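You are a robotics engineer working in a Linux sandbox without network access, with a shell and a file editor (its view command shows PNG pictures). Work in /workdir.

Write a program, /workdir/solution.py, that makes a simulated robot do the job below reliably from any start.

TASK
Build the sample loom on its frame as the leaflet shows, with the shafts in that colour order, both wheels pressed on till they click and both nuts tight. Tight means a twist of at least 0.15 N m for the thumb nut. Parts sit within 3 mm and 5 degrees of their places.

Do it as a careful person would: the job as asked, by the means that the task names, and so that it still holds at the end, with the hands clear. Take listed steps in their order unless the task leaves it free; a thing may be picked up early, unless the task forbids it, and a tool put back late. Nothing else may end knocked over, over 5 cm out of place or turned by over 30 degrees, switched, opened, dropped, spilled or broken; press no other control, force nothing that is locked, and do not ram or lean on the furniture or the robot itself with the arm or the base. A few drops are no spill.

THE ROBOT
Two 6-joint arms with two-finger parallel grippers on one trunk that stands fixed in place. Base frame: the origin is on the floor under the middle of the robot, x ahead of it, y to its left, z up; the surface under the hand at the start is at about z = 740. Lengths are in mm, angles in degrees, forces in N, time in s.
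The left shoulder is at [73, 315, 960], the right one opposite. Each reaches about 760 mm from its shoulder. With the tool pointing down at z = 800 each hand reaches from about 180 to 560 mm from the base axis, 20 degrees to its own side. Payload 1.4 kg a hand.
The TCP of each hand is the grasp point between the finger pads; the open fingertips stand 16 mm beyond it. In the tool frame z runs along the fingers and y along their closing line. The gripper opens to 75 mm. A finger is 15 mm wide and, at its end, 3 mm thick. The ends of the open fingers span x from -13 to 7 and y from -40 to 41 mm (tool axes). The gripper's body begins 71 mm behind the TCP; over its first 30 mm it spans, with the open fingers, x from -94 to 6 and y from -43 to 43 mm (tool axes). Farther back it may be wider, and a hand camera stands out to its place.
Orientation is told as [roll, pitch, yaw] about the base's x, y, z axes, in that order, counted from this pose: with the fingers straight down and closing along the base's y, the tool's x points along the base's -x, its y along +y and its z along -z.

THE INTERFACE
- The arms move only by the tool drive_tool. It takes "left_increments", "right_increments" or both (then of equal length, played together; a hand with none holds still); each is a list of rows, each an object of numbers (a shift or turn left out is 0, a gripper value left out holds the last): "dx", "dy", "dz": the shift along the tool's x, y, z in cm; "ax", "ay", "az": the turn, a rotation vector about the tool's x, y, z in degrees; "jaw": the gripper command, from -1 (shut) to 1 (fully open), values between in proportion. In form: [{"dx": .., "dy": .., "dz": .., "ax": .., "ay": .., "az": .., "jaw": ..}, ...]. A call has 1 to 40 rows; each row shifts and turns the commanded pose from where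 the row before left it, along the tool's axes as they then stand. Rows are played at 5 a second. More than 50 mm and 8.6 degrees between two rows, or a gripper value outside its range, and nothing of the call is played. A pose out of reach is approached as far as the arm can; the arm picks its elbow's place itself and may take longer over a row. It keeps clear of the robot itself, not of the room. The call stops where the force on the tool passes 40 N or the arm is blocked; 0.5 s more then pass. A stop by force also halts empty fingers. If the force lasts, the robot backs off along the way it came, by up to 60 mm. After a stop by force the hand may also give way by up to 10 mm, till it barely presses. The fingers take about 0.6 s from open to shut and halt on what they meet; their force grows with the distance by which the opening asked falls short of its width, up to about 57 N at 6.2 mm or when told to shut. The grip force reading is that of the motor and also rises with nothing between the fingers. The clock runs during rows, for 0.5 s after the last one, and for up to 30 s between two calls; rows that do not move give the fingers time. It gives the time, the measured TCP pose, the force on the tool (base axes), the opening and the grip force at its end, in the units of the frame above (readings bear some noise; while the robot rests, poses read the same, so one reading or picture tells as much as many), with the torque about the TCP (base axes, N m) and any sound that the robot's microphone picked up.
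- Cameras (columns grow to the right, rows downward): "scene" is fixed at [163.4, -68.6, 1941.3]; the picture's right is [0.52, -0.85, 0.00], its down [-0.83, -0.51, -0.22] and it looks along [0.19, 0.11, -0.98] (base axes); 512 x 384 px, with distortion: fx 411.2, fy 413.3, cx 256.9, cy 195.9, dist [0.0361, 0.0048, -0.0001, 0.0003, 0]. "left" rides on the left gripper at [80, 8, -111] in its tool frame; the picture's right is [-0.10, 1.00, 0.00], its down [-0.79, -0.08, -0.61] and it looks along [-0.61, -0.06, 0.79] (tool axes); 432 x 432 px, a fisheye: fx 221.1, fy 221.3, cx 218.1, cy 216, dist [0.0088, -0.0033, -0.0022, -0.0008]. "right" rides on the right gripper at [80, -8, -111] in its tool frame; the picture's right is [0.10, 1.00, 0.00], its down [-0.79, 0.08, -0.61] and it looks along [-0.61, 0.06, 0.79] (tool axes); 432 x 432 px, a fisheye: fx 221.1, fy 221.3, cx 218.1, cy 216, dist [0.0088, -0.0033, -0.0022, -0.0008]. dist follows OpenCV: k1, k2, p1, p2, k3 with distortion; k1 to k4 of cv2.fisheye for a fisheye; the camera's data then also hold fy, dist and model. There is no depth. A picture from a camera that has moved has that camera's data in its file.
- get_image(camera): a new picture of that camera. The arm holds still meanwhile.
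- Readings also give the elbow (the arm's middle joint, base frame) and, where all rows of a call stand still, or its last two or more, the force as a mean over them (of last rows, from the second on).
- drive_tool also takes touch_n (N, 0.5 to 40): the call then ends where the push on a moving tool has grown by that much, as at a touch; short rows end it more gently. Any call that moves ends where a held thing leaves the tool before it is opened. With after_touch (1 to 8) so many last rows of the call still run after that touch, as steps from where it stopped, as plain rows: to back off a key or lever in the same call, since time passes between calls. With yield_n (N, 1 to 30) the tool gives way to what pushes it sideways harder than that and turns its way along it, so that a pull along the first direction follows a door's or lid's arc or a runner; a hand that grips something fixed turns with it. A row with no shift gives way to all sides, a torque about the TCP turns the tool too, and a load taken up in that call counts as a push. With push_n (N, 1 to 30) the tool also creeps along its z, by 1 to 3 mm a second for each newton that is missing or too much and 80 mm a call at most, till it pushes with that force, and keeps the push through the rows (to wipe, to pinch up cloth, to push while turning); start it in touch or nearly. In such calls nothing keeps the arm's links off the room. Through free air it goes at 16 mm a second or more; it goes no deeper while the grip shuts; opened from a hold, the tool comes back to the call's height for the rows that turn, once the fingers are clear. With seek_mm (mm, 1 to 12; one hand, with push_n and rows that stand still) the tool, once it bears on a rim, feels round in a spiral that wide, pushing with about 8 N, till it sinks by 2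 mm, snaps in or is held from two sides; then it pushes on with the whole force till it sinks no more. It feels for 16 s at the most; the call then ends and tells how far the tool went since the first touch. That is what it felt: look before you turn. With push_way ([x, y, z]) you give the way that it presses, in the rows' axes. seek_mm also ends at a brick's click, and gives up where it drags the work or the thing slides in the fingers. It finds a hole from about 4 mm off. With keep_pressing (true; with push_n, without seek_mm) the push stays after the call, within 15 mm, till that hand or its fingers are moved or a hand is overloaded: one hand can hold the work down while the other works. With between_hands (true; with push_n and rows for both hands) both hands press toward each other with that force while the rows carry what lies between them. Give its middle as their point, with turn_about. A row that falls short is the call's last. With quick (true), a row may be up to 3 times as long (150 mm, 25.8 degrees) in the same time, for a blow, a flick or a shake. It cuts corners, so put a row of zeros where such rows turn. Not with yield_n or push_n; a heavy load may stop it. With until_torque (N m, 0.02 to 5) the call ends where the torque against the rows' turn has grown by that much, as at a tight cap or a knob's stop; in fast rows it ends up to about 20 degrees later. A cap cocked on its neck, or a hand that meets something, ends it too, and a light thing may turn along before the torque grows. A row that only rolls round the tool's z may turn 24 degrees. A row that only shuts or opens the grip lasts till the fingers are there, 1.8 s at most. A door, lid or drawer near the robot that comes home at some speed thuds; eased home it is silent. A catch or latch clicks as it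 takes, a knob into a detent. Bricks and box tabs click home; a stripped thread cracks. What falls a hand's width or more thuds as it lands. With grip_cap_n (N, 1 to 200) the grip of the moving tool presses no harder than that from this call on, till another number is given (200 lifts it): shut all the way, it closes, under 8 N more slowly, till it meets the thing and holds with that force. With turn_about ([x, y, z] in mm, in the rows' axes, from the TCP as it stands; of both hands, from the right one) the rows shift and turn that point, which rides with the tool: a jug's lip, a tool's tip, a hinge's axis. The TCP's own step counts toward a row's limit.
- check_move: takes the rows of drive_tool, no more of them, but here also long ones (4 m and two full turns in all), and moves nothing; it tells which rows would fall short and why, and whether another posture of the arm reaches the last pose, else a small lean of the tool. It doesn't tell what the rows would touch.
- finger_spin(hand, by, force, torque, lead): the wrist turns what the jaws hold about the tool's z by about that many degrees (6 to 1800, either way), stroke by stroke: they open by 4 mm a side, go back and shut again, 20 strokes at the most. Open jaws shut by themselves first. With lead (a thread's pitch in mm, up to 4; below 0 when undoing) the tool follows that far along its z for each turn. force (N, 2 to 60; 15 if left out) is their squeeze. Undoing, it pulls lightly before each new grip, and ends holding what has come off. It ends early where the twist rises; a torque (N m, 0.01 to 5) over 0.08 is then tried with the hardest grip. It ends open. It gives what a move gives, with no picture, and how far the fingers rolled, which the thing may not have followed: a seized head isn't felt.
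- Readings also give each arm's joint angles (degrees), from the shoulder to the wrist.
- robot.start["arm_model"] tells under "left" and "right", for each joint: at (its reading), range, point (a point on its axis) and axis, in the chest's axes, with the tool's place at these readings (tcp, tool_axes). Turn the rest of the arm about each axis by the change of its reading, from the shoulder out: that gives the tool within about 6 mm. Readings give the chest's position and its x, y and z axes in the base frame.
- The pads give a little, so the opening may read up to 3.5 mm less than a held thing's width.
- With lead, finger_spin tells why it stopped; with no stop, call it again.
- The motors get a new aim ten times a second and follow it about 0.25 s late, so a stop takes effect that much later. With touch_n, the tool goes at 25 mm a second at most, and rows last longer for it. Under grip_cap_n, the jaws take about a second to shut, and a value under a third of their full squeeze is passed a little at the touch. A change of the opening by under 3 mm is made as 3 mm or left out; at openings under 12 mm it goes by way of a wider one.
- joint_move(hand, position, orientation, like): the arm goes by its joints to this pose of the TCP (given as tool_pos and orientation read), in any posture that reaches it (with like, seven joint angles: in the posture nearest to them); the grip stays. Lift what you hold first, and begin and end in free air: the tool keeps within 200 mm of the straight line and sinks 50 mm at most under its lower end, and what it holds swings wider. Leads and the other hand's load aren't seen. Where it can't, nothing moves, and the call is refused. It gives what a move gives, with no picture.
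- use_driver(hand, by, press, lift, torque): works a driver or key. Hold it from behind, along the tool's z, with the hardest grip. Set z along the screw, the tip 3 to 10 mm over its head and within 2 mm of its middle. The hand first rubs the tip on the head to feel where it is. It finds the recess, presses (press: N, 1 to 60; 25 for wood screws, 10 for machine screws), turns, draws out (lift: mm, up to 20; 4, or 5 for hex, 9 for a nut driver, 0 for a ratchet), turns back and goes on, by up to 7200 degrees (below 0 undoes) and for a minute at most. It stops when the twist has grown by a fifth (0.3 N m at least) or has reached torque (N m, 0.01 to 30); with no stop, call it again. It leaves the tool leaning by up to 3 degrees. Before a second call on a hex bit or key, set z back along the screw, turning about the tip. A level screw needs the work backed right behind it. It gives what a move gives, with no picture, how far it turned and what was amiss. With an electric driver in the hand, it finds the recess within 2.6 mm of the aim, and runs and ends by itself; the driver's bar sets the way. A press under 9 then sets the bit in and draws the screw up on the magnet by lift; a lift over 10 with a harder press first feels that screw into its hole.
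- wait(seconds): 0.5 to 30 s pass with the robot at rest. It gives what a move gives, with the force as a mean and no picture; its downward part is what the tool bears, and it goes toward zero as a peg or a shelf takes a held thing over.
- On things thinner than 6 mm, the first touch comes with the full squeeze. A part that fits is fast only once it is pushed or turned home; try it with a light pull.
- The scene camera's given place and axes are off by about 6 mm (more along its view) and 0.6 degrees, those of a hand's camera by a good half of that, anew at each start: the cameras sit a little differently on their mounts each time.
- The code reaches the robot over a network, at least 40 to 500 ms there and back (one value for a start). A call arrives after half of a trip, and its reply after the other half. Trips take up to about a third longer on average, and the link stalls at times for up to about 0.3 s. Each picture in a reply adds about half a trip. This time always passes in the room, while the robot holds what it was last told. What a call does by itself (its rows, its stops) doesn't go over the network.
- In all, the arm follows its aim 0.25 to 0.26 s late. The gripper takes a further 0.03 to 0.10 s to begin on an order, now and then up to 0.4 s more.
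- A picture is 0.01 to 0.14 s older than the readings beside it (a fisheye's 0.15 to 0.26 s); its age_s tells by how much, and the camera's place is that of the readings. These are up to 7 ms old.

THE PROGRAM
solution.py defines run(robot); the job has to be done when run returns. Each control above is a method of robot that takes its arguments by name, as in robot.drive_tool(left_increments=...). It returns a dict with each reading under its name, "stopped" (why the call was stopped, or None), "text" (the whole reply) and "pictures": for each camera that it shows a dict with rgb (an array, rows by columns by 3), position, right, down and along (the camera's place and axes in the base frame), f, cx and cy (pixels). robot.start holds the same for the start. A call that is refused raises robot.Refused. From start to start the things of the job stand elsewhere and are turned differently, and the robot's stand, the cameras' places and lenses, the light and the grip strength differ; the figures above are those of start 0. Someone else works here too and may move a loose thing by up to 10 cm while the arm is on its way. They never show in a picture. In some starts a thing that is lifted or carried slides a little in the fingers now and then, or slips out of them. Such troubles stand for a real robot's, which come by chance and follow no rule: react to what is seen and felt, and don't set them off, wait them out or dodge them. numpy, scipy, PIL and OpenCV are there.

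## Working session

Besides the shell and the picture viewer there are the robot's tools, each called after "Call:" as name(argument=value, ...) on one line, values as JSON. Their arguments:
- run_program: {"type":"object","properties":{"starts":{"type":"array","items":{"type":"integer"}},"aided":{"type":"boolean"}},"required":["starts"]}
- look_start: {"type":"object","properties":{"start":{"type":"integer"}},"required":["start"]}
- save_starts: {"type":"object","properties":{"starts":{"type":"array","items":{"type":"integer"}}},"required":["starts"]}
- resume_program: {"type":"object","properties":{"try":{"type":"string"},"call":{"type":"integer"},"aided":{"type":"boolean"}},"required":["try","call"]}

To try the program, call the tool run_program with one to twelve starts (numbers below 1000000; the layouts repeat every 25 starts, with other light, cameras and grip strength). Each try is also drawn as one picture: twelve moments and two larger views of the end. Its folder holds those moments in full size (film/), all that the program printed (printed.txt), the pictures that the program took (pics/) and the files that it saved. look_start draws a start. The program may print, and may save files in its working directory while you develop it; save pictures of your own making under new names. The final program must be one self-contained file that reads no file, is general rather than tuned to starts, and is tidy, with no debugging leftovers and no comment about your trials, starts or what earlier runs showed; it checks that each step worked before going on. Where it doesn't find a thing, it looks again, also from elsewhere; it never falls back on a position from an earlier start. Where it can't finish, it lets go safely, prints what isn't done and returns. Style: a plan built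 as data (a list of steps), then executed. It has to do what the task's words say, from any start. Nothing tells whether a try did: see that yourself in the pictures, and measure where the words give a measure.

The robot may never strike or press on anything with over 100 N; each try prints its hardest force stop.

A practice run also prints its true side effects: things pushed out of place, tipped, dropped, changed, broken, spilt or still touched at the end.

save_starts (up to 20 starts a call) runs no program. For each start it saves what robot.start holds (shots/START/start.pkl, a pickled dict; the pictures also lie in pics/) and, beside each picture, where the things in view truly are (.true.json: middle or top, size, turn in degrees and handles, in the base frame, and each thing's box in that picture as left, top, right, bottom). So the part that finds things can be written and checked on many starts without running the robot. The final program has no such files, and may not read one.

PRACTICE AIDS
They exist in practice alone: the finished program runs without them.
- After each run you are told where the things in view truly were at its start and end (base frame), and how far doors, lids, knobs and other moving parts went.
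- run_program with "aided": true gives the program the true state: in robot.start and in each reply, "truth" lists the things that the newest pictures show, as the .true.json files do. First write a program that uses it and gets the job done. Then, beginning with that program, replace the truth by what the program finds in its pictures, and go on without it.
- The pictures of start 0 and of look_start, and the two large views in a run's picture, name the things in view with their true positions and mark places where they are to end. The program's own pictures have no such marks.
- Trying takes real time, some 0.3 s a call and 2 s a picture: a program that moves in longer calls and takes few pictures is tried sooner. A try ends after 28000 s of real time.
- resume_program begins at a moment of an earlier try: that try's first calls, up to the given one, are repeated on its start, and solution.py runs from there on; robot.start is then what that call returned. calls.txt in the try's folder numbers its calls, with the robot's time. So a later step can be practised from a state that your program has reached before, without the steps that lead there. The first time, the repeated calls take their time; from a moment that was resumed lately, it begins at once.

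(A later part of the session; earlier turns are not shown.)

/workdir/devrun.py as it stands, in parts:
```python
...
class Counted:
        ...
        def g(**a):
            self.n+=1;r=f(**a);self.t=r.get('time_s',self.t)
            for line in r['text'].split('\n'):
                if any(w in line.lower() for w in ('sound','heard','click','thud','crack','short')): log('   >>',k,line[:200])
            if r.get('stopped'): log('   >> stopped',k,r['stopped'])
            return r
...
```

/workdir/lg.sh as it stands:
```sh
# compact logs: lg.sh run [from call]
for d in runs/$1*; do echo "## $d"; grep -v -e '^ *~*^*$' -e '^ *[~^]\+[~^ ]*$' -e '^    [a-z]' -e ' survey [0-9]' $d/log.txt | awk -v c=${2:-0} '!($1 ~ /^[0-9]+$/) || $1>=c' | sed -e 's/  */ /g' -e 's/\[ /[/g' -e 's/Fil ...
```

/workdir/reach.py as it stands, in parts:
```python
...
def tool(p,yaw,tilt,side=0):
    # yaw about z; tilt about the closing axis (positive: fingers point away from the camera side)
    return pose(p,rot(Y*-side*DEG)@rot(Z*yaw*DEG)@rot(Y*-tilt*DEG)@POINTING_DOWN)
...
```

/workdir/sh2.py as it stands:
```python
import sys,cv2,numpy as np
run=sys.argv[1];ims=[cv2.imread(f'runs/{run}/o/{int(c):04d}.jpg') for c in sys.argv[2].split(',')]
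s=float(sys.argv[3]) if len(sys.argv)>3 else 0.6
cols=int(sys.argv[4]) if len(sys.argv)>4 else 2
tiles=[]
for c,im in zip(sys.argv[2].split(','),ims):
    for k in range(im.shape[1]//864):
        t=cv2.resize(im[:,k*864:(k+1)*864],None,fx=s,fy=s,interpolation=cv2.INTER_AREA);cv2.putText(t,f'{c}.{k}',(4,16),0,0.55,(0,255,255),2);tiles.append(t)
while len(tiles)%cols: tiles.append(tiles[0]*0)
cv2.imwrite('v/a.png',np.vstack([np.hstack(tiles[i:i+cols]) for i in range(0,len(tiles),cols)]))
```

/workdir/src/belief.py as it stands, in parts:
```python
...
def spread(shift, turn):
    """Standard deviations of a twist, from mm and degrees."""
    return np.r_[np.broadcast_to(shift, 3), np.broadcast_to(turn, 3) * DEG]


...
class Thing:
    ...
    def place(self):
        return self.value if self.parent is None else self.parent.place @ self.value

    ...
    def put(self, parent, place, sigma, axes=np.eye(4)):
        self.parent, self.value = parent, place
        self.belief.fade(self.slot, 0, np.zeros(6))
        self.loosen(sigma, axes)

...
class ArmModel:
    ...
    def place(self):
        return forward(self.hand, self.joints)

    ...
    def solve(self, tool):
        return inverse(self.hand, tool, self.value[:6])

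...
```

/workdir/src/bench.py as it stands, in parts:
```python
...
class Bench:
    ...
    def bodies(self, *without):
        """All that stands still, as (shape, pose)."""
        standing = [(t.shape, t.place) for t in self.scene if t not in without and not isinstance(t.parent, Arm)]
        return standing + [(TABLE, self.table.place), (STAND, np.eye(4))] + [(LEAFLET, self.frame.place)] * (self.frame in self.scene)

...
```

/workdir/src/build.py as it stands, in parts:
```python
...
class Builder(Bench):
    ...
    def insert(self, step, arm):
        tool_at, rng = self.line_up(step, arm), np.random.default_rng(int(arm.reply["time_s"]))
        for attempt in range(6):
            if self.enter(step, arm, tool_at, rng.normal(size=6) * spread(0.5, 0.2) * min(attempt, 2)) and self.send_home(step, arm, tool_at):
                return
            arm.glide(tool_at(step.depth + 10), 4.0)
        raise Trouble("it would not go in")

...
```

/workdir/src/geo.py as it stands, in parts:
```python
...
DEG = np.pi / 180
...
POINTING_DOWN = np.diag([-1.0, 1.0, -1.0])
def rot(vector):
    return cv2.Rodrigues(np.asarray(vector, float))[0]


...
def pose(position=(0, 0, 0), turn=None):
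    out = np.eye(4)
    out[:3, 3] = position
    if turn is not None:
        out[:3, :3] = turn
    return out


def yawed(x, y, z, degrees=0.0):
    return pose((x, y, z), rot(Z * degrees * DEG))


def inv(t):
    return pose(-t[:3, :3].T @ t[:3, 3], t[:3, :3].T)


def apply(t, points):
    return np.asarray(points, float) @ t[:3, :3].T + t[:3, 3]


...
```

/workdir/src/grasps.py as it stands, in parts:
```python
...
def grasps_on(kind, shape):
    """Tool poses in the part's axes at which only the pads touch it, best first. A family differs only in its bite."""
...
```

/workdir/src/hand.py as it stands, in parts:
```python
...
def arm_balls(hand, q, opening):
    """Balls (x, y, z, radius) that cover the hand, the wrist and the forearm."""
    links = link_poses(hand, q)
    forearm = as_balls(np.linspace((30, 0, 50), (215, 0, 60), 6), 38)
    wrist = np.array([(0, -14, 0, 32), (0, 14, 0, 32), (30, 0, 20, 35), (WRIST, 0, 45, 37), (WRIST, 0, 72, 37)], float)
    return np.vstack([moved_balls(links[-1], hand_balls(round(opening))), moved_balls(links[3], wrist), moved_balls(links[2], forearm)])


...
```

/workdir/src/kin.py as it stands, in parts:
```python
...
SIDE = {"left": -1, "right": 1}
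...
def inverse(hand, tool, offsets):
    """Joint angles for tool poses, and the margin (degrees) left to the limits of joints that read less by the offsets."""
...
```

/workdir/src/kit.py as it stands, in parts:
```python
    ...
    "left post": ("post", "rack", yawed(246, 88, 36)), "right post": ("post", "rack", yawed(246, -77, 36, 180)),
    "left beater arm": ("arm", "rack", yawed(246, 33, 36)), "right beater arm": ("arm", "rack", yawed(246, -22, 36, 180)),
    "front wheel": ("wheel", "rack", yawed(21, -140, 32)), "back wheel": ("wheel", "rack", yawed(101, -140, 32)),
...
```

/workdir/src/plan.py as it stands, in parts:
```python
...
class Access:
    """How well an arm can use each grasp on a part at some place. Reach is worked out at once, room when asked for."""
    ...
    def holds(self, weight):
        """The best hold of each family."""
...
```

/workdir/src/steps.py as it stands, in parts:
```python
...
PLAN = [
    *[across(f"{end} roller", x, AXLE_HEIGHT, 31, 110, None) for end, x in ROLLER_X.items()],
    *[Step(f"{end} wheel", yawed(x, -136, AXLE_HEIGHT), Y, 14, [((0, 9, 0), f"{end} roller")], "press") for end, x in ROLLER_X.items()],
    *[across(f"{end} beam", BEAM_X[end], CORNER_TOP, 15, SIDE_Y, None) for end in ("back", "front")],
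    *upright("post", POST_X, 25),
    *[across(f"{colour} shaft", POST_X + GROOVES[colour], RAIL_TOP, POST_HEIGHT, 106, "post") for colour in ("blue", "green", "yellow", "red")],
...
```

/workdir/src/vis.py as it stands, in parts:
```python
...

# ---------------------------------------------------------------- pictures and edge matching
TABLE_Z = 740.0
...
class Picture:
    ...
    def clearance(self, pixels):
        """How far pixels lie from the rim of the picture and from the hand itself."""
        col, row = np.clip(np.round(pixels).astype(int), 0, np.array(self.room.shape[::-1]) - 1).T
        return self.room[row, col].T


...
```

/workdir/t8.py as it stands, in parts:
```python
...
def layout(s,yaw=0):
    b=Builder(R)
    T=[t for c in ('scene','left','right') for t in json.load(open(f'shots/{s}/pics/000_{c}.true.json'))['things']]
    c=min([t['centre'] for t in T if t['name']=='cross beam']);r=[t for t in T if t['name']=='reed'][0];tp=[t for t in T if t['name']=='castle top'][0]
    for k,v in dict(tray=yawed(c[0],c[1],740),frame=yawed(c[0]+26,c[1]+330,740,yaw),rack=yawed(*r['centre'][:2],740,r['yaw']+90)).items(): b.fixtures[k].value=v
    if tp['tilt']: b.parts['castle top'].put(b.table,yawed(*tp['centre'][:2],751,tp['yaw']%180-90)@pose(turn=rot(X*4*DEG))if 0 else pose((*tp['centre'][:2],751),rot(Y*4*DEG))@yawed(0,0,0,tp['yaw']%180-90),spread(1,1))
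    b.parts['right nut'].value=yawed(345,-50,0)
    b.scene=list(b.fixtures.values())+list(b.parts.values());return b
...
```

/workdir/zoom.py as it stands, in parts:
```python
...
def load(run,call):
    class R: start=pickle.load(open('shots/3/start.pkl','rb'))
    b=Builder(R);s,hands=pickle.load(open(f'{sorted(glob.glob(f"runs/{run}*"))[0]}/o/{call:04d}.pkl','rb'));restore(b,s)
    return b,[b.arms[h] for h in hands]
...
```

View /workdir/v/a.png

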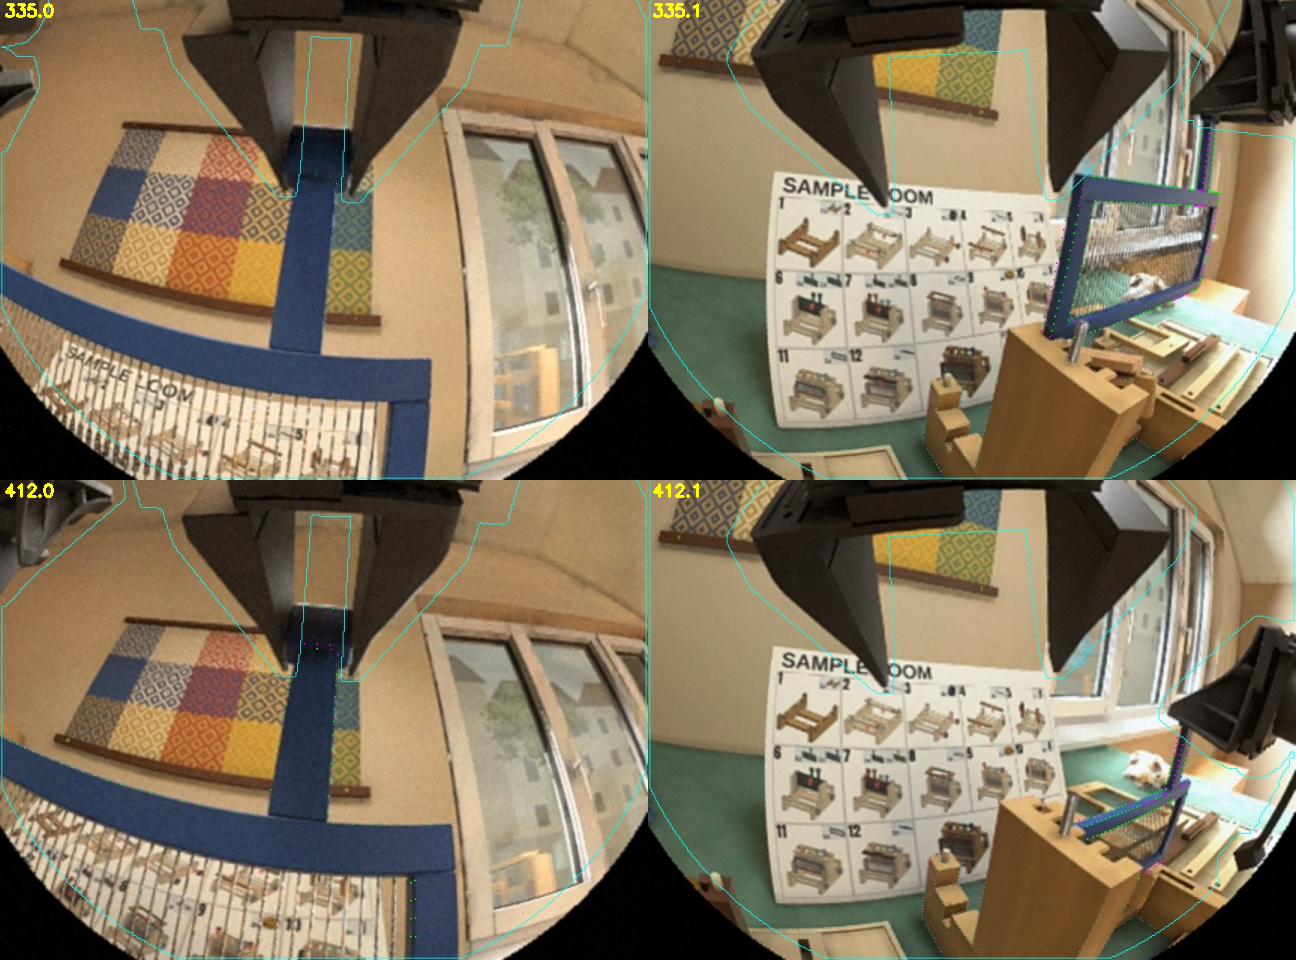

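```bash
cd /workdir && cat t8.py rep.py; cat > /tmp/n1.py <<'EOF'
import sys; sys.path.insert(0,'src')
from build import *
import json,glob,pickle
np.set_printoptions(precision=1,suppress=True,linewidth=200)
for fx,fy in ((372,0),(432,0),(490,0),(372,-100),(432,-100),(490,-100),(372,-200),(432,-200),(490,-200)):
  for side,y in (('L',113),('R',-113)):
    out=[]
    for hand in SIDE:
      best=[]
      for tilt in (0,8,16,24,32,45,-8,-16,-24,-32):
        yaws=np.arange(0,720,5)
        tools=np.array([pose((fx+18,fy+y,740+245),rot(Z*a*DEG)@rot(-Y*tilt*DEG)@POINTING_DOWN)@pose((2.5,0,-10)) for a in yaws])
        q,m=inverse(hand,tools,np.zeros(6));ok=m>3
        run=cur=0
        for k in range(1,len(ok)):
            cur=cur+5 if ok[k] and ok[k-1] and np.abs(q[k]-q[k-1]).max()<0.6 else 0;run=max(run,cur)
        best.append(run)
      out.append(best)
    print(fx,fy,side,*out)
EOF
python3 /tmp/n1.py
```

```text
import sys; sys.path.insert(0,'src')
from build import *
import json,time
np.set_printoptions(precision=1,suppress=True)
import pickle
class R: start=pickle.load(open('shots/3/start.pkl','rb'))
def layout(s,yaw=0):
    b=Builder(R)
    T=[t for c in ('scene','left','right') for t in json.load(open(f'shots/{s}/pics/000_{c}.true.json'))['things']]
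    c=min([t['centre'] for t in T if t['name']=='cross beam']);r=[t for t in T if t['name']=='reed'][0];tp=[t for t in T if t['name']=='castle top'][0]
    for k,v in dict(tray=yawed(c[0],c[1],740),frame=yawed(c[0]+26,c[1]+330,740,yaw),rack=yawed(*r['centre'][:2],740,r['yaw']+90)).items(): b.fixtures[k].value=v
    if tp['tilt']: b.parts['castle top'].put(b.table,yawed(*tp['centre'][:2],751,tp['yaw']%180-90)@pose(turn=rot(X*4*DEG))if 0 else pose((*tp['centre'][:2],751),rot(Y*4*DEG))@yawed(0,0,0,tp['yaw']%180-90),spread(1,1))
    b.parts['right nut'].value=yawed(345,-50,0)
    b.scene=list(b.fixtures.values())+list(b.parts.values());return b
if __name__=='__main__':
  for s,yaw in eval(sys.argv[1]):
    b=layout(s,yaw);print('start',s,b.frame.place[:2,3])
    for st in PLAN:
        t=time.time()
        if len(sys.argv)<3 or any(w in st.part for w in sys.argv[2:]):
          try: print('  ',st.part,*[f'{h.arm.hand[0]} c={h.cost:.1f} p={h.grasp.tool[:3,3].round()} z={h.grasp.tool[:3,2].round(1)} |' for h in b.chain(st)],round(time.time()-t))
          except Trouble as e: print('  ',st.part,e,round(time.time()-t))
        b.parts[st.part].put(b.frame,st.seat,spread(1,1))
def rep(f,*pairs):
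    p=f if '.' in f else f'src/{f}.py';s=open(p).read()
    for a,b in zip(pairs[::2],pairs[1::2]):
        assert s.count(a)==1,(f,a,s.count(a))
        s=s.replace(a,b)
    open(p,'w').write(s)
def between(f,a,b,new):
    p=f if '.' in f else f'src/{f}.py';s=open(p).read();i=s.index(a);j=s.index(b,i) if b else len(s);open(p,'w').write(s[:i]+new+s[j:])
372 0 L [35, 180, 170, 170, 160, 160, 30, 30, 30, 35] [0, 0, 0, 0, 75, 115, 0, 0, 0, 5]
372 0 R [0, 0, 0, 0, 75, 115, 0, 0, 0, 5] [35, 180, 170, 170, 160, 160, 30, 30, 30, 35]
432 0 L [0, 0, 125, 140, 150, 150, 5, 20, 20, 25] [0, 0, 0, 0, 0, 85, 0, 0, 0, 0]
432 0 R [0, 0, 0, 0, 0, 85, 0, 0, 0, 0] [0, 0, 125, 140, 150, 150, 5, 20, 20, 25]
490 0 L [0, 0, 0, 105, 125, 135, 0, 0, 10, 10] [0, 0, 0, 0, 0, 40, 0, 0, 0, 0]
490 0 R [0, 0, 0, 0, 0, 40, 0, 0, 0, 0] [0, 0, 0, 105, 125, 135, 0, 0, 10, 10]
372 -100 L [0, 0, 120, 140, 145, 150, 5, 15, 20, 25] [0, 0, 95, 125, 140, 145, 0, 10, 15, 20]
372 -100 R [0, 0, 0, 0, 0, 35, 0, 0, 0, 0] [240, 230, 190, 180, 170, 160, 50, 40, 40, 40]
432 -100 L [0, 0, 0, 100, 125, 135, 0, 5, 10, 15] [0, 0, 0, 75, 115, 135, 0, 0, 5, 10]
432 -100 R [0, 0, 0, 0, 0, 0, 0, 0, 0, 0] [5, 135, 155, 155, 155, 155, 25, 25, 30, 30]
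490 -100 L [0, 0, 0, 0, 75, 115, 0, 0, 0, 5] [0, 0, 0, 0, 40, 100, 0, 0, 0, 0]
490 -100 R [0, 0, 0, 0, 0, 0, 0, 0, 0, 0] [0, 0, 90, 125, 140, 145, 0, 10, 15, 20]
372 -200 L [0, 0, 0, 50, 100, 130, 0, 0, 0, 10] [15, 150, 165, 165, 160, 155, 25, 25, 30, 30]
372 -200 R [0, 0, 0, 0, 0, 0, 0, 0, 0, 0] [235, 230, 195, 185, 175, 165, 50, 45, 40, 40]
432 -200 L [0, 0, 0, 0, 40, 100, 0, 0, 0, 0] [0, 0, 110, 135, 145, 145, 0, 15, 20, 20]
432 -200 R [0, 0, 0, 0, 0, 0, 0, 0, 0, 0] [15, 155, 165, 165, 160, 155, 25, 30, 30, 30]
490 -200 L [0, 0, 0, 0, 0, 65, 0, 0, 0, 0] [0, 0, 0, 80, 120, 130, 0, 0, 10, 15]
490 -200 R [0, 0, 0, 0, 0, 0, 0, 0, 0, 0] [0, 0, 105, 135, 145, 145, 0, 15, 15, 20]
```

```bash
cd /workdir && sh lg.sh 022_start103 50 130 | head -8; sh lg.sh 022_start55 50 130 | head -4; python3 sh2.py 022_start55 64,74 0.75; cp v/a.png v/b.png; python3 sh2.py 022_start103 61,65 0.75; python3 -c "
import cv2,numpy as np
cv2.imwrite('v/a.png',np.vstack([cv2.imread('v/b.png'),cv2.imread('v/a.png')]))"
```

```text
## runs/022_start103
 52 110s look nut 1 share 0.15 seen 27 WIDE
 58 124s found nut 0.00 [564.9 97.5 742.8] [-0. 0.5 -1.3]
 61 132s found nut 0.68 [599.6 272.7 735.6] [1.3 2.1 -0. ]
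 65 144s look nut 1 share 0.75 seen 22 
=== survey call 65 t 144 real 203
('castle top', [177.0, -0.0, 18.0]) ('left nut', [183.0, -140.0, 8.0]) ('right nut', [313.0, 39.0, 1.0])
 65 144s chain right c=2.9 p=[0. 2. 5.] z=[0. 0. -1.] y=[1. 0. 0.] |
## runs/022_start55
 53 133s look nut 1 share 0.69 seen 35 
 58 150s look nut 1 share 0.16 seen 20 
 64 168s found nut 0.51 [579.9 88.8 740.7] [0. 0.8 0.3]
```

View /workdir/v/a.png

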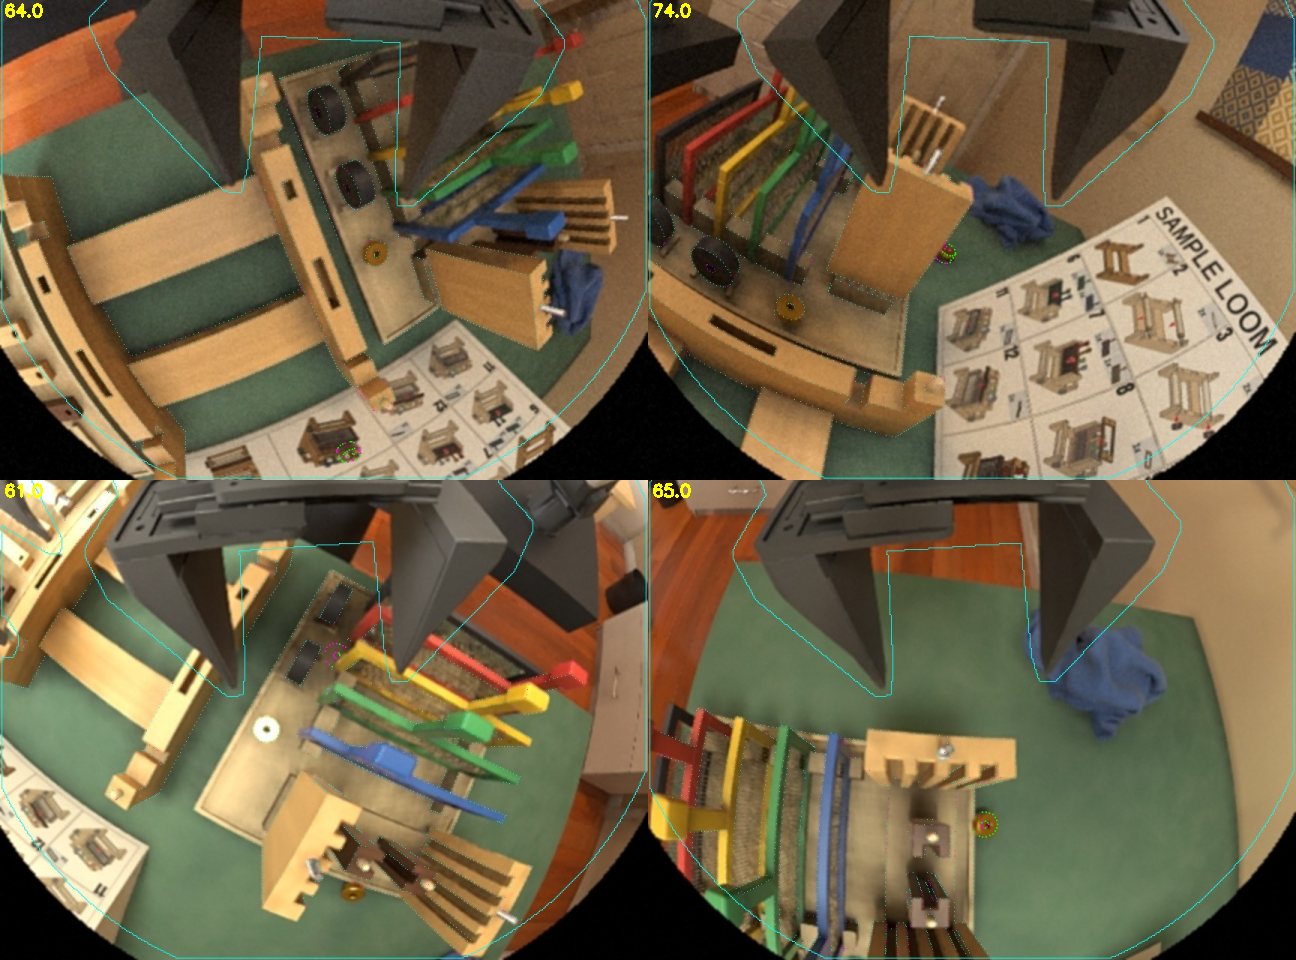

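```bash
cd /workdir && cat > /tmp/n2.py <<'EOF'
import sys; sys.path.insert(0,'.')
from t8 import *
for s in range(25):
    T=[t for c in ('scene','left','right') for t in json.load(open(f'shots/{s}/pics/000_{c}.true.json'))['things']]
    b=layout(s)
    N={tuple(np.round(apply(inv(b.fixtures['rack'].place),t['centre'])).astype(int).tolist()) for t in T if 'nut' in t['name']}
    print(s,b.frame.place[:2,3].round(),b.fixtures['rack'].place[:2,3].round(),N)
EOF
python3 /tmp/n2.py; cat > /tmp/n3.py <<'EOF'
import sys; sys.path.insert(0,'.')
from t8 import *
for s in eval(sys.argv[1]):
    b=layout(s);print(s,b.fixtures['rack'].place[:2,3].round())
    for st in PLAN[:13]: b.parts[st.part].put(b.frame,st.seat,spread(1,1))
    nut=b.parts['right nut'];G=grasps_on('nut',nut.shape)
    for x in (318,335,355):
        row=[]
        for y in range(-120,61,20):
            nut.value=yawed(x,y,0)
            H=Access(b.arms['left'],'nut',nut.place,G,picking_stops,b.bodies(nut)).holds(1)
            row.append(round(min([h.cost for h in H]+[99]),1))
        print('  ',x,*row)
EOF
python3 /tmp/n3.py "[0,3,5,11]"
```

```text
0 [432.   0.] [294. 327.] set()
1 [482. -50.] [355. 294.] set()
2 [ 482. -100.] [333. 222.] set()
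3 [ 430. -115.] [284. 240.] set()
4 [ 382. -100.] [224. 228.] set()
5 [ 432. -100.] [283. 224.] set()
6 [432. -50.] [282. 279.] set()
7 [ 432. -150.] [271. 166.] set()
8 [432. -50.] [281. 267.] set()
9 [ 432. -150.] [294. 177.] set()
10 [382.   0.] [244. 327.] set()
11 [ 482. -150.] [342. 174.] set()
12 [ 432. -200.] [283. 128.] set()
13 [ 478. -139.] [343. 180.] {(183, -140, 16)}
14 [482. -50.] [328. 274.] set()
15 [ 482. -150.] [329. 184.] set()
16 [ 432. -150.] [282. 192.] set()
17 [ 479. -107.] [362. 210.] set()
18 [ 382. -100.] [244. 227.] set()
19 [382. -50.] [237. 290.] set()
20 [ 432. -100.] [285. 217.] set()
21 [ 432. -150.] [292. 172.] set()
22 [432.   0.] [289. 315.] set()
23 [ 482. -100.] [339. 220.] set()
24 [ 382. -150.] [238. 171.] set()
0 [294. 327.]
   318 99 99 99 99 99 99 99 99 99 3.3
   335 99 99 99 99 99 99 99 4.1 4.9 2.3
   355 99 99 99 99 99 99 2.6 3.2 2.4 2.1
3 [284. 240.]
   318 2.6 99 99 99 99 99 99 99 99 2.6
   335 99 99 4.2 1.9 3.5 4.5 4.3 2.1 2.2 1.9
   355 99 99 99 99 2.4 2.9 2.6 2.2 2.0 1.8
5 [283. 224.]
   318 99 99 99 99 99 99 99 99 99 2.5
   335 99 99 99 3.7 3.3 3.2 3.5 2.0 2.0 1.8
   355 99 99 99 99 99 2.7 2.4 2.2 1.9 1.8
11 [342. 174.]
   318 99 99 99 99 99 99 99 99 99 99
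   335 99 99 99 99 99 99 99 6.1 7.2 2.7
   355 99 99 99 99 99 99 99 99 2.9 3.0
```

```bash
cd /workdir && cat > /tmp/n4.py <<'EOF'
import sys; sys.path.insert(0,'.')
from t8 import *
tiles=[]
for s in range(25):
    b=layout(s);P=pickle.load(open(f'shots/{s}/start.pkl','rb'))['pictures']['scene']
    gx,gy=np.meshgrid(np.arange(160,420,1.0),np.arange(140,-200,-1.0))
    W=apply(b.fixtures['rack'].place,np.stack([gx,gy,gx*0+14],-1).reshape(-1,3))
    C=(W-P['position'])@np.array([P['right'],P['down'],P['along']]).T
    K=np.array([[P['f'],0,P['cx']],[0,P['fy'],P['cy']],[0,0,1]])
    uv=cv2.projectPoints(C,np.zeros(3),np.zeros(3),K,np.array(P['dist']))[0].reshape(*gx.shape,2).astype(np.float32)
    im=cv2.remap(np.ascontiguousarray(np.asarray(P['rgb'])[:,:,::-1]),uv[...,0],uv[...,1],cv2.INTER_CUBIC)
    for x in (300,350): im[-6:,x-160]=255
    for y in (100,0,-100): im[140-y,-6:]=255
    cv2.putText(im,str(s),(200,20),0,0.7,(255,255,255),2);tiles.append(cv2.resize(im,None,fx=0.7,fy=0.7,interpolation=cv2.INTER_AREA))
tiles+=[tiles[0]*0]*3
cv2.imwrite('v/a.png',np.vstack([np.hstack(tiles[i:i+7]) for i in range(0,28,7)]))
EOF
python3 /tmp/n4.py
```

```text
(no output)
```

View /workdir/v/a.png

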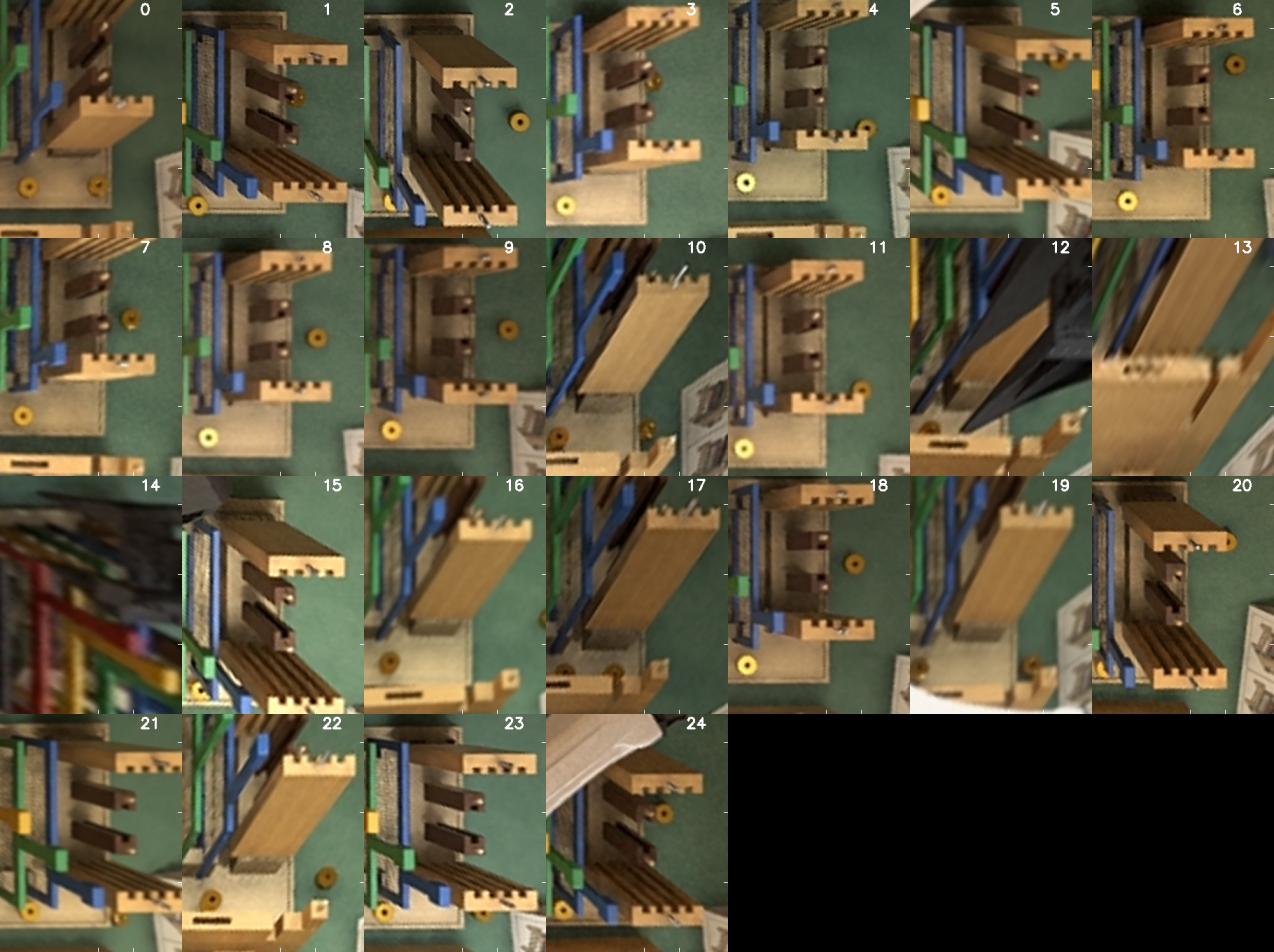

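```bash
cd /workdir && cat > strays.py <<'EOF'
STRAY={0:(282,-137,8),1:(324,1,0),2:(381,-34,0),3:(315,39,0),4:(359,-43,0),5:(365,51,0),6:(364,49,0),7:(347,26,0),8:(353,-1,0),9:(366,10,0),10:(318,-134,0),11:(350,-76,0),16:(419,-63,0),17:(263,-140,8),18:(340,14,0),19:(334,-129,0),20:(353,46,0),21:(330,-154,0),22:(366,-93,0),24:(327,-3,0)}
EOF
cat > /tmp/n3.py <<'EOF'
import sys; sys.path.insert(0,'.')
from t8 import *
from strays import STRAY
for s,p in STRAY.items():
    b=layout(s)
    for st in PLAN[:13]: b.parts[st.part].put(b.frame,st.seat,spread(1,1))
    nut=b.parts['right nut'];G=grasps_on('nut',nut.shape);nut.value=yawed(*p)
    arms=[b.parts['left beater arm'],b.parts['right beater arm']];row=[]
    for B in (b.bodies(nut),b.bodies(nut)[:-1],b.bodies(nut,*arms),b.bodies(nut,*arms)[:-1],b.bodies(nut)[-3:-2]):
        H=Access(b.arms['left'],'nut',nut.place,G,picking_stops,B).holds(1)
        row.append(round(min([h.cost for h in H]+[99]),1))
    print(s,nut.place[:2,3].round(),apply(inv(b.frame.place),nut.place[:3,3])[:2].round(),'all,-leaf,-arms,-both,free',*row)
print(sorted({(round(np.degrees(np.arctan2(g.tool[0,2],-g.tool[2,2]))),round(g.cost,1)) for g in G}))
EOF
python3 /tmp/n3.py
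```

```text
0 [576. 190.] [144. 190.] all,-leaf,-arms,-both,free 1.6 1.6 1.6 1.6 0.5
1 [679. 278.] [197. 328.] all,-leaf,-arms,-both,free 99 99 2.0 2.0 2.0
2 [713. 175.] [231. 275.] all,-leaf,-arms,-both,free 99 99 99 99 2.4
3 [600. 273.] [170. 388.] all,-leaf,-arms,-both,free 99 99 1.7 1.7 1.7
4 [582. 179.] [200. 279.] all,-leaf,-arms,-both,free 1.9 1.7 1.9 1.7 1.6
5 [647. 281.] [215. 381.] all,-leaf,-arms,-both,free 1.9 1.9 1.9 1.9 1.8
6 [646. 328.] [214. 378.] all,-leaf,-arms,-both,free 1.9 1.9 1.9 1.9 1.8
7 [617. 198.] [185. 348.] all,-leaf,-arms,-both,free 2.0 2.0 1.7 1.7 1.7
8 [634. 272.] [202. 322.] all,-leaf,-arms,-both,free 2.4 2.4 1.7 1.7 1.7
9 [660. 193.] [228. 343.] all,-leaf,-arms,-both,free 2.5 2.5 2.5 2.5 1.9
10 [562. 193.] [180. 193.] all,-leaf,-arms,-both,free 1.6 1.6 1.6 1.6 1.6
11 [691.  92.] [209. 242.] all,-leaf,-arms,-both,free 99 99 99 99 2.4
16 [697. 107.] [265. 257.] all,-leaf,-arms,-both,free 99 99 99 99 2.4
17 [625.  70.] [146. 177.] all,-leaf,-arms,-both,free 2.0 2.0 2.0 2.0 0.8
18 [584. 241.] [202. 341.] all,-leaf,-arms,-both,free 1.8 1.8 1.6 1.6 1.6
19 [564. 144.] [182. 194.] all,-leaf,-arms,-both,free 1.6 1.6 1.6 1.6 1.6
20 [637. 269.] [205. 369.] all,-leaf,-arms,-both,free 1.9 1.9 1.7 1.7 1.7
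21 [622.  18.] [190. 168.] all,-leaf,-arms,-both,free 99 99 99 99 2.1
22 [655. 222.] [223. 222.] all,-leaf,-arms,-both,free 99 1.9 99 1.9 1.8
24 [565. 157.] [183. 307.] all,-leaf,-arms,-both,free 99 99 1.6 1.6 1.6
[(-180, 0.0), (-180, 0.2), (-180, 0.5), (-180, 1.2), (-170, 0.0), (-170, 0.2), (-170, 0.5), (-170, 1.2), (-160, 0.0), (-160, 0.2), (-160, 0.5), (-160, 1.2), (-150, 0.0), (-150, 0.2), (-150, 0.5), (-150, 1.2), (-140, 0.0), (-140, 0.2), (-140, 0.5), (-140, 1.2), (-130, 0.0), (-130, 0.2), (-130, 0.5), (-130, 1.2), (-120, 0.0), (-120, 0.2), (-120, 0.5), (-120, 1.2), (-110, 0.0), (-110, 0.2), (-110, 0.5), (-110, 1.2), (-100, 0.0), (-100, 0.2), (-100, 0.5), (-100, 1.2), (-40, 0.3), (-40, np.float64(0.7)), (-30, 0.3), (-30, np.float64(0.5)), (-20, np.float64(0.2)), (-20, 0.3), (-10, 0.0), (-10, 0.3), (0, 0.0), (0, 0.3), (0, np.float64(2.3)), (10, 0.0), (10, 0.3), (20, 0.3), (20, np.float64(0.5)), (30, 0.3), (30, np.float64(0.9)), (40, np.float64(0.3)), (40, np.float64(1.2)), (50, np.float64(0.6)), (50, np.float64(1.3)), (60, np.float64(0.8)), (60, np.float64(1.3)), (70, np.float64(0.9)), (70, np.float64(1.1)), (70, np.float64(2.4)), (80, np.float64(0.8)), (80, np.float64(1.7)), (90, 0.0), (90, 0.2), (90, 0.5), (90, 1.2), (100, 0.0), (100, 0.2), (100, 0.5), (100, 1.2), (110, 0.0), (110, 0.2), (110, 0.5), (110, 1.2), (120, 0.0), (120, 0.2), (120, 0.5), (120, 1.2), (130, 0.0), (130, 0.2), (130, 0.5), (130, 1.2), (140, 0.0), (140, 0.2), (140, 0.5), (140, 1.2), (150, 0.0), (150, 0.2), (150, 0.5), (150, 1.2), (160, 0.0), (160, 0.2), (160, 0.5), (160, 1.2), (170, 0.0), (170, 0.2), (170, 0.5), (170, 1.2)]
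```

```bash
cd /workdir && cat > /tmp/n5.py <<'EOF'
import sys; sys.path.insert(0,'.')
from t8 import *
from strays import STRAY
for s in (1,2,3,11,16,21,22,24):
    b=layout(s);p=STRAY[s]
    for st in PLAN[:13]: b.parts[st.part].put(b.frame,st.seat,spread(1,1))
    nut=b.parts['right nut'];nut.value=yawed(*p);B=b.bodies(nut);names=[t.kind for t in b.scene if t is not nut]+['table','stand','leaf']
    arm=b.arms['left'];rng=np.random.default_rng(0)
    for roll in (0,20):
      N=40000;P=np.c_[rng.uniform(0,360,N),rng.uniform(-60,80,N),rng.uniform(-roll,roll,N),rng.uniform(7,12,N),rng.uniform(-4,6,N),rng.uniform(2,5,N)]
      def tools(P): return np.array([pose(nut.place[:3,3]+Z*h,rot(Z*a*DEG)@rot(X*r*DEG)@rot(-Y*t*DEG)@POINTING_DOWN)@pose((x,0,bite-16)) for a,t,r,h,x,bite in P])
      T=tools(P);q,m=arm.solve(T);m=np.minimum(m,arm.solve(T@pose((0,0,-30)))[1]);ok=np.flatnonzero(m>2)[:900]
      c=[clearance(arm_balls('left',q[k],38),B[:-1],8) for k in ok];k=ok[np.argmax(c)]
      balls=arm_balls('left',q[k],38);g=[clearance(balls,[x]) for x in B]
      print(s,roll,len(ok),'good',(np.array(c)>2).sum(),P[k],'m',m[k].round(1),[(names[i],round(float(g[i]),1)) for i in np.argsort(g)[:3]])
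EOF
python3 /tmp/n5.py
```

```text
1 0 900 good 0 [352.7  31.7   0.   12.   -0.9   2.9] m 5.4 [('arm', 0.3), ('arm', 2.9), ('table', 7.0)]
1 20 900 good 0 [  8.9  30.2 -10.9   7.7  -1.8   2.3] m 5.6 [('arm', -3.2), ('table', -0.3), ('arm', 1.6)]
2 0 900 good 0 [ 4.8 42.1  0.  11.7  1.7  2.9] m 2.4 [('leaf', -12.4), ('arm', -5.5), ('rack', -3.2)]
2 20 900 good 0 [290.9  46.5  19.6  11.3  -3.5   2.6] m 6.1 [('table', 0.9), ('rack', 6.0), ('leaf', 12.0)]
3 0 900 good 1 [342.1  13.2   0.   10.6  -2.7   4.5] m 2.7 [('arm', 2.0), ('rack', 2.3), ('table', 5.6)]
3 20 900 good 1 [337.1  19.1 -11.2  11.8  -2.9   2.1] m 5.7 [('rack', 2.5), ('table', 4.8), ('arm', 12.6)]
11 0 900 good 0 [350.3  46.5   0.   10.7   4.1   2.5] m 13.5 [('leaf', -12.6), ('rack', 2.0), ('table', 2.1)]
11 20 900 good 0 [351.4  47.6  -1.6  11.6  -0.1   2.4] m 14.4 [('leaf', -16.6), ('rack', -0.0), ('arm', 2.5)]
16 0 900 good 0 [311.9  48.    0.    9.4   1.5   2.9] m 3.5 [('leaf', -20.9), ('rack', 1.5), ('table', 2.2)]
16 20 900 good 0 [311.6  47.9   8.8   9.7  -3.3   4.1] m 10.1 [('leaf', -19.3), ('table', 2.0), ('rack', 3.4)]
21 0 900 good 27 [327.3  39.7   0.   11.7  -1.8   4.1] m 16.2 [('leaf', -24.6), ('rack', 5.3), ('table', 6.2)]
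21 20 900 good 4 [323.9  36.2   0.4  10.   -3.6   3.7] m 8.4 [('leaf', -31.7), ('beam', 5.7), ('table', 5.7)]
22 0 900 good 64 [17.8 36.3  0.  11.8 -2.2  2.1] m 18.7 [('leaf', -50.3), ('table', 8.1), ('frame', 24.8)]
22 20 900 good 11 [22.7 40.9 -5.3  9.8 -3.3  2.4] m 29.7 [('leaf', -41.4), ('table', 4.6), ('frame', 16.0)]
24 0 900 good 43 [312.9  13.5   0.   11.2  -2.2   2.7] m 10.8 [('leaf', -1.7), ('rack', 5.6), ('arm', 5.7)]
24 20 900 good 15 [40.5 22.7  6.1 11.3 -0.2  2.2] m 7.8 [('leaf', -28.0), ('table', 4.9), ('rack', 5.9)]
```

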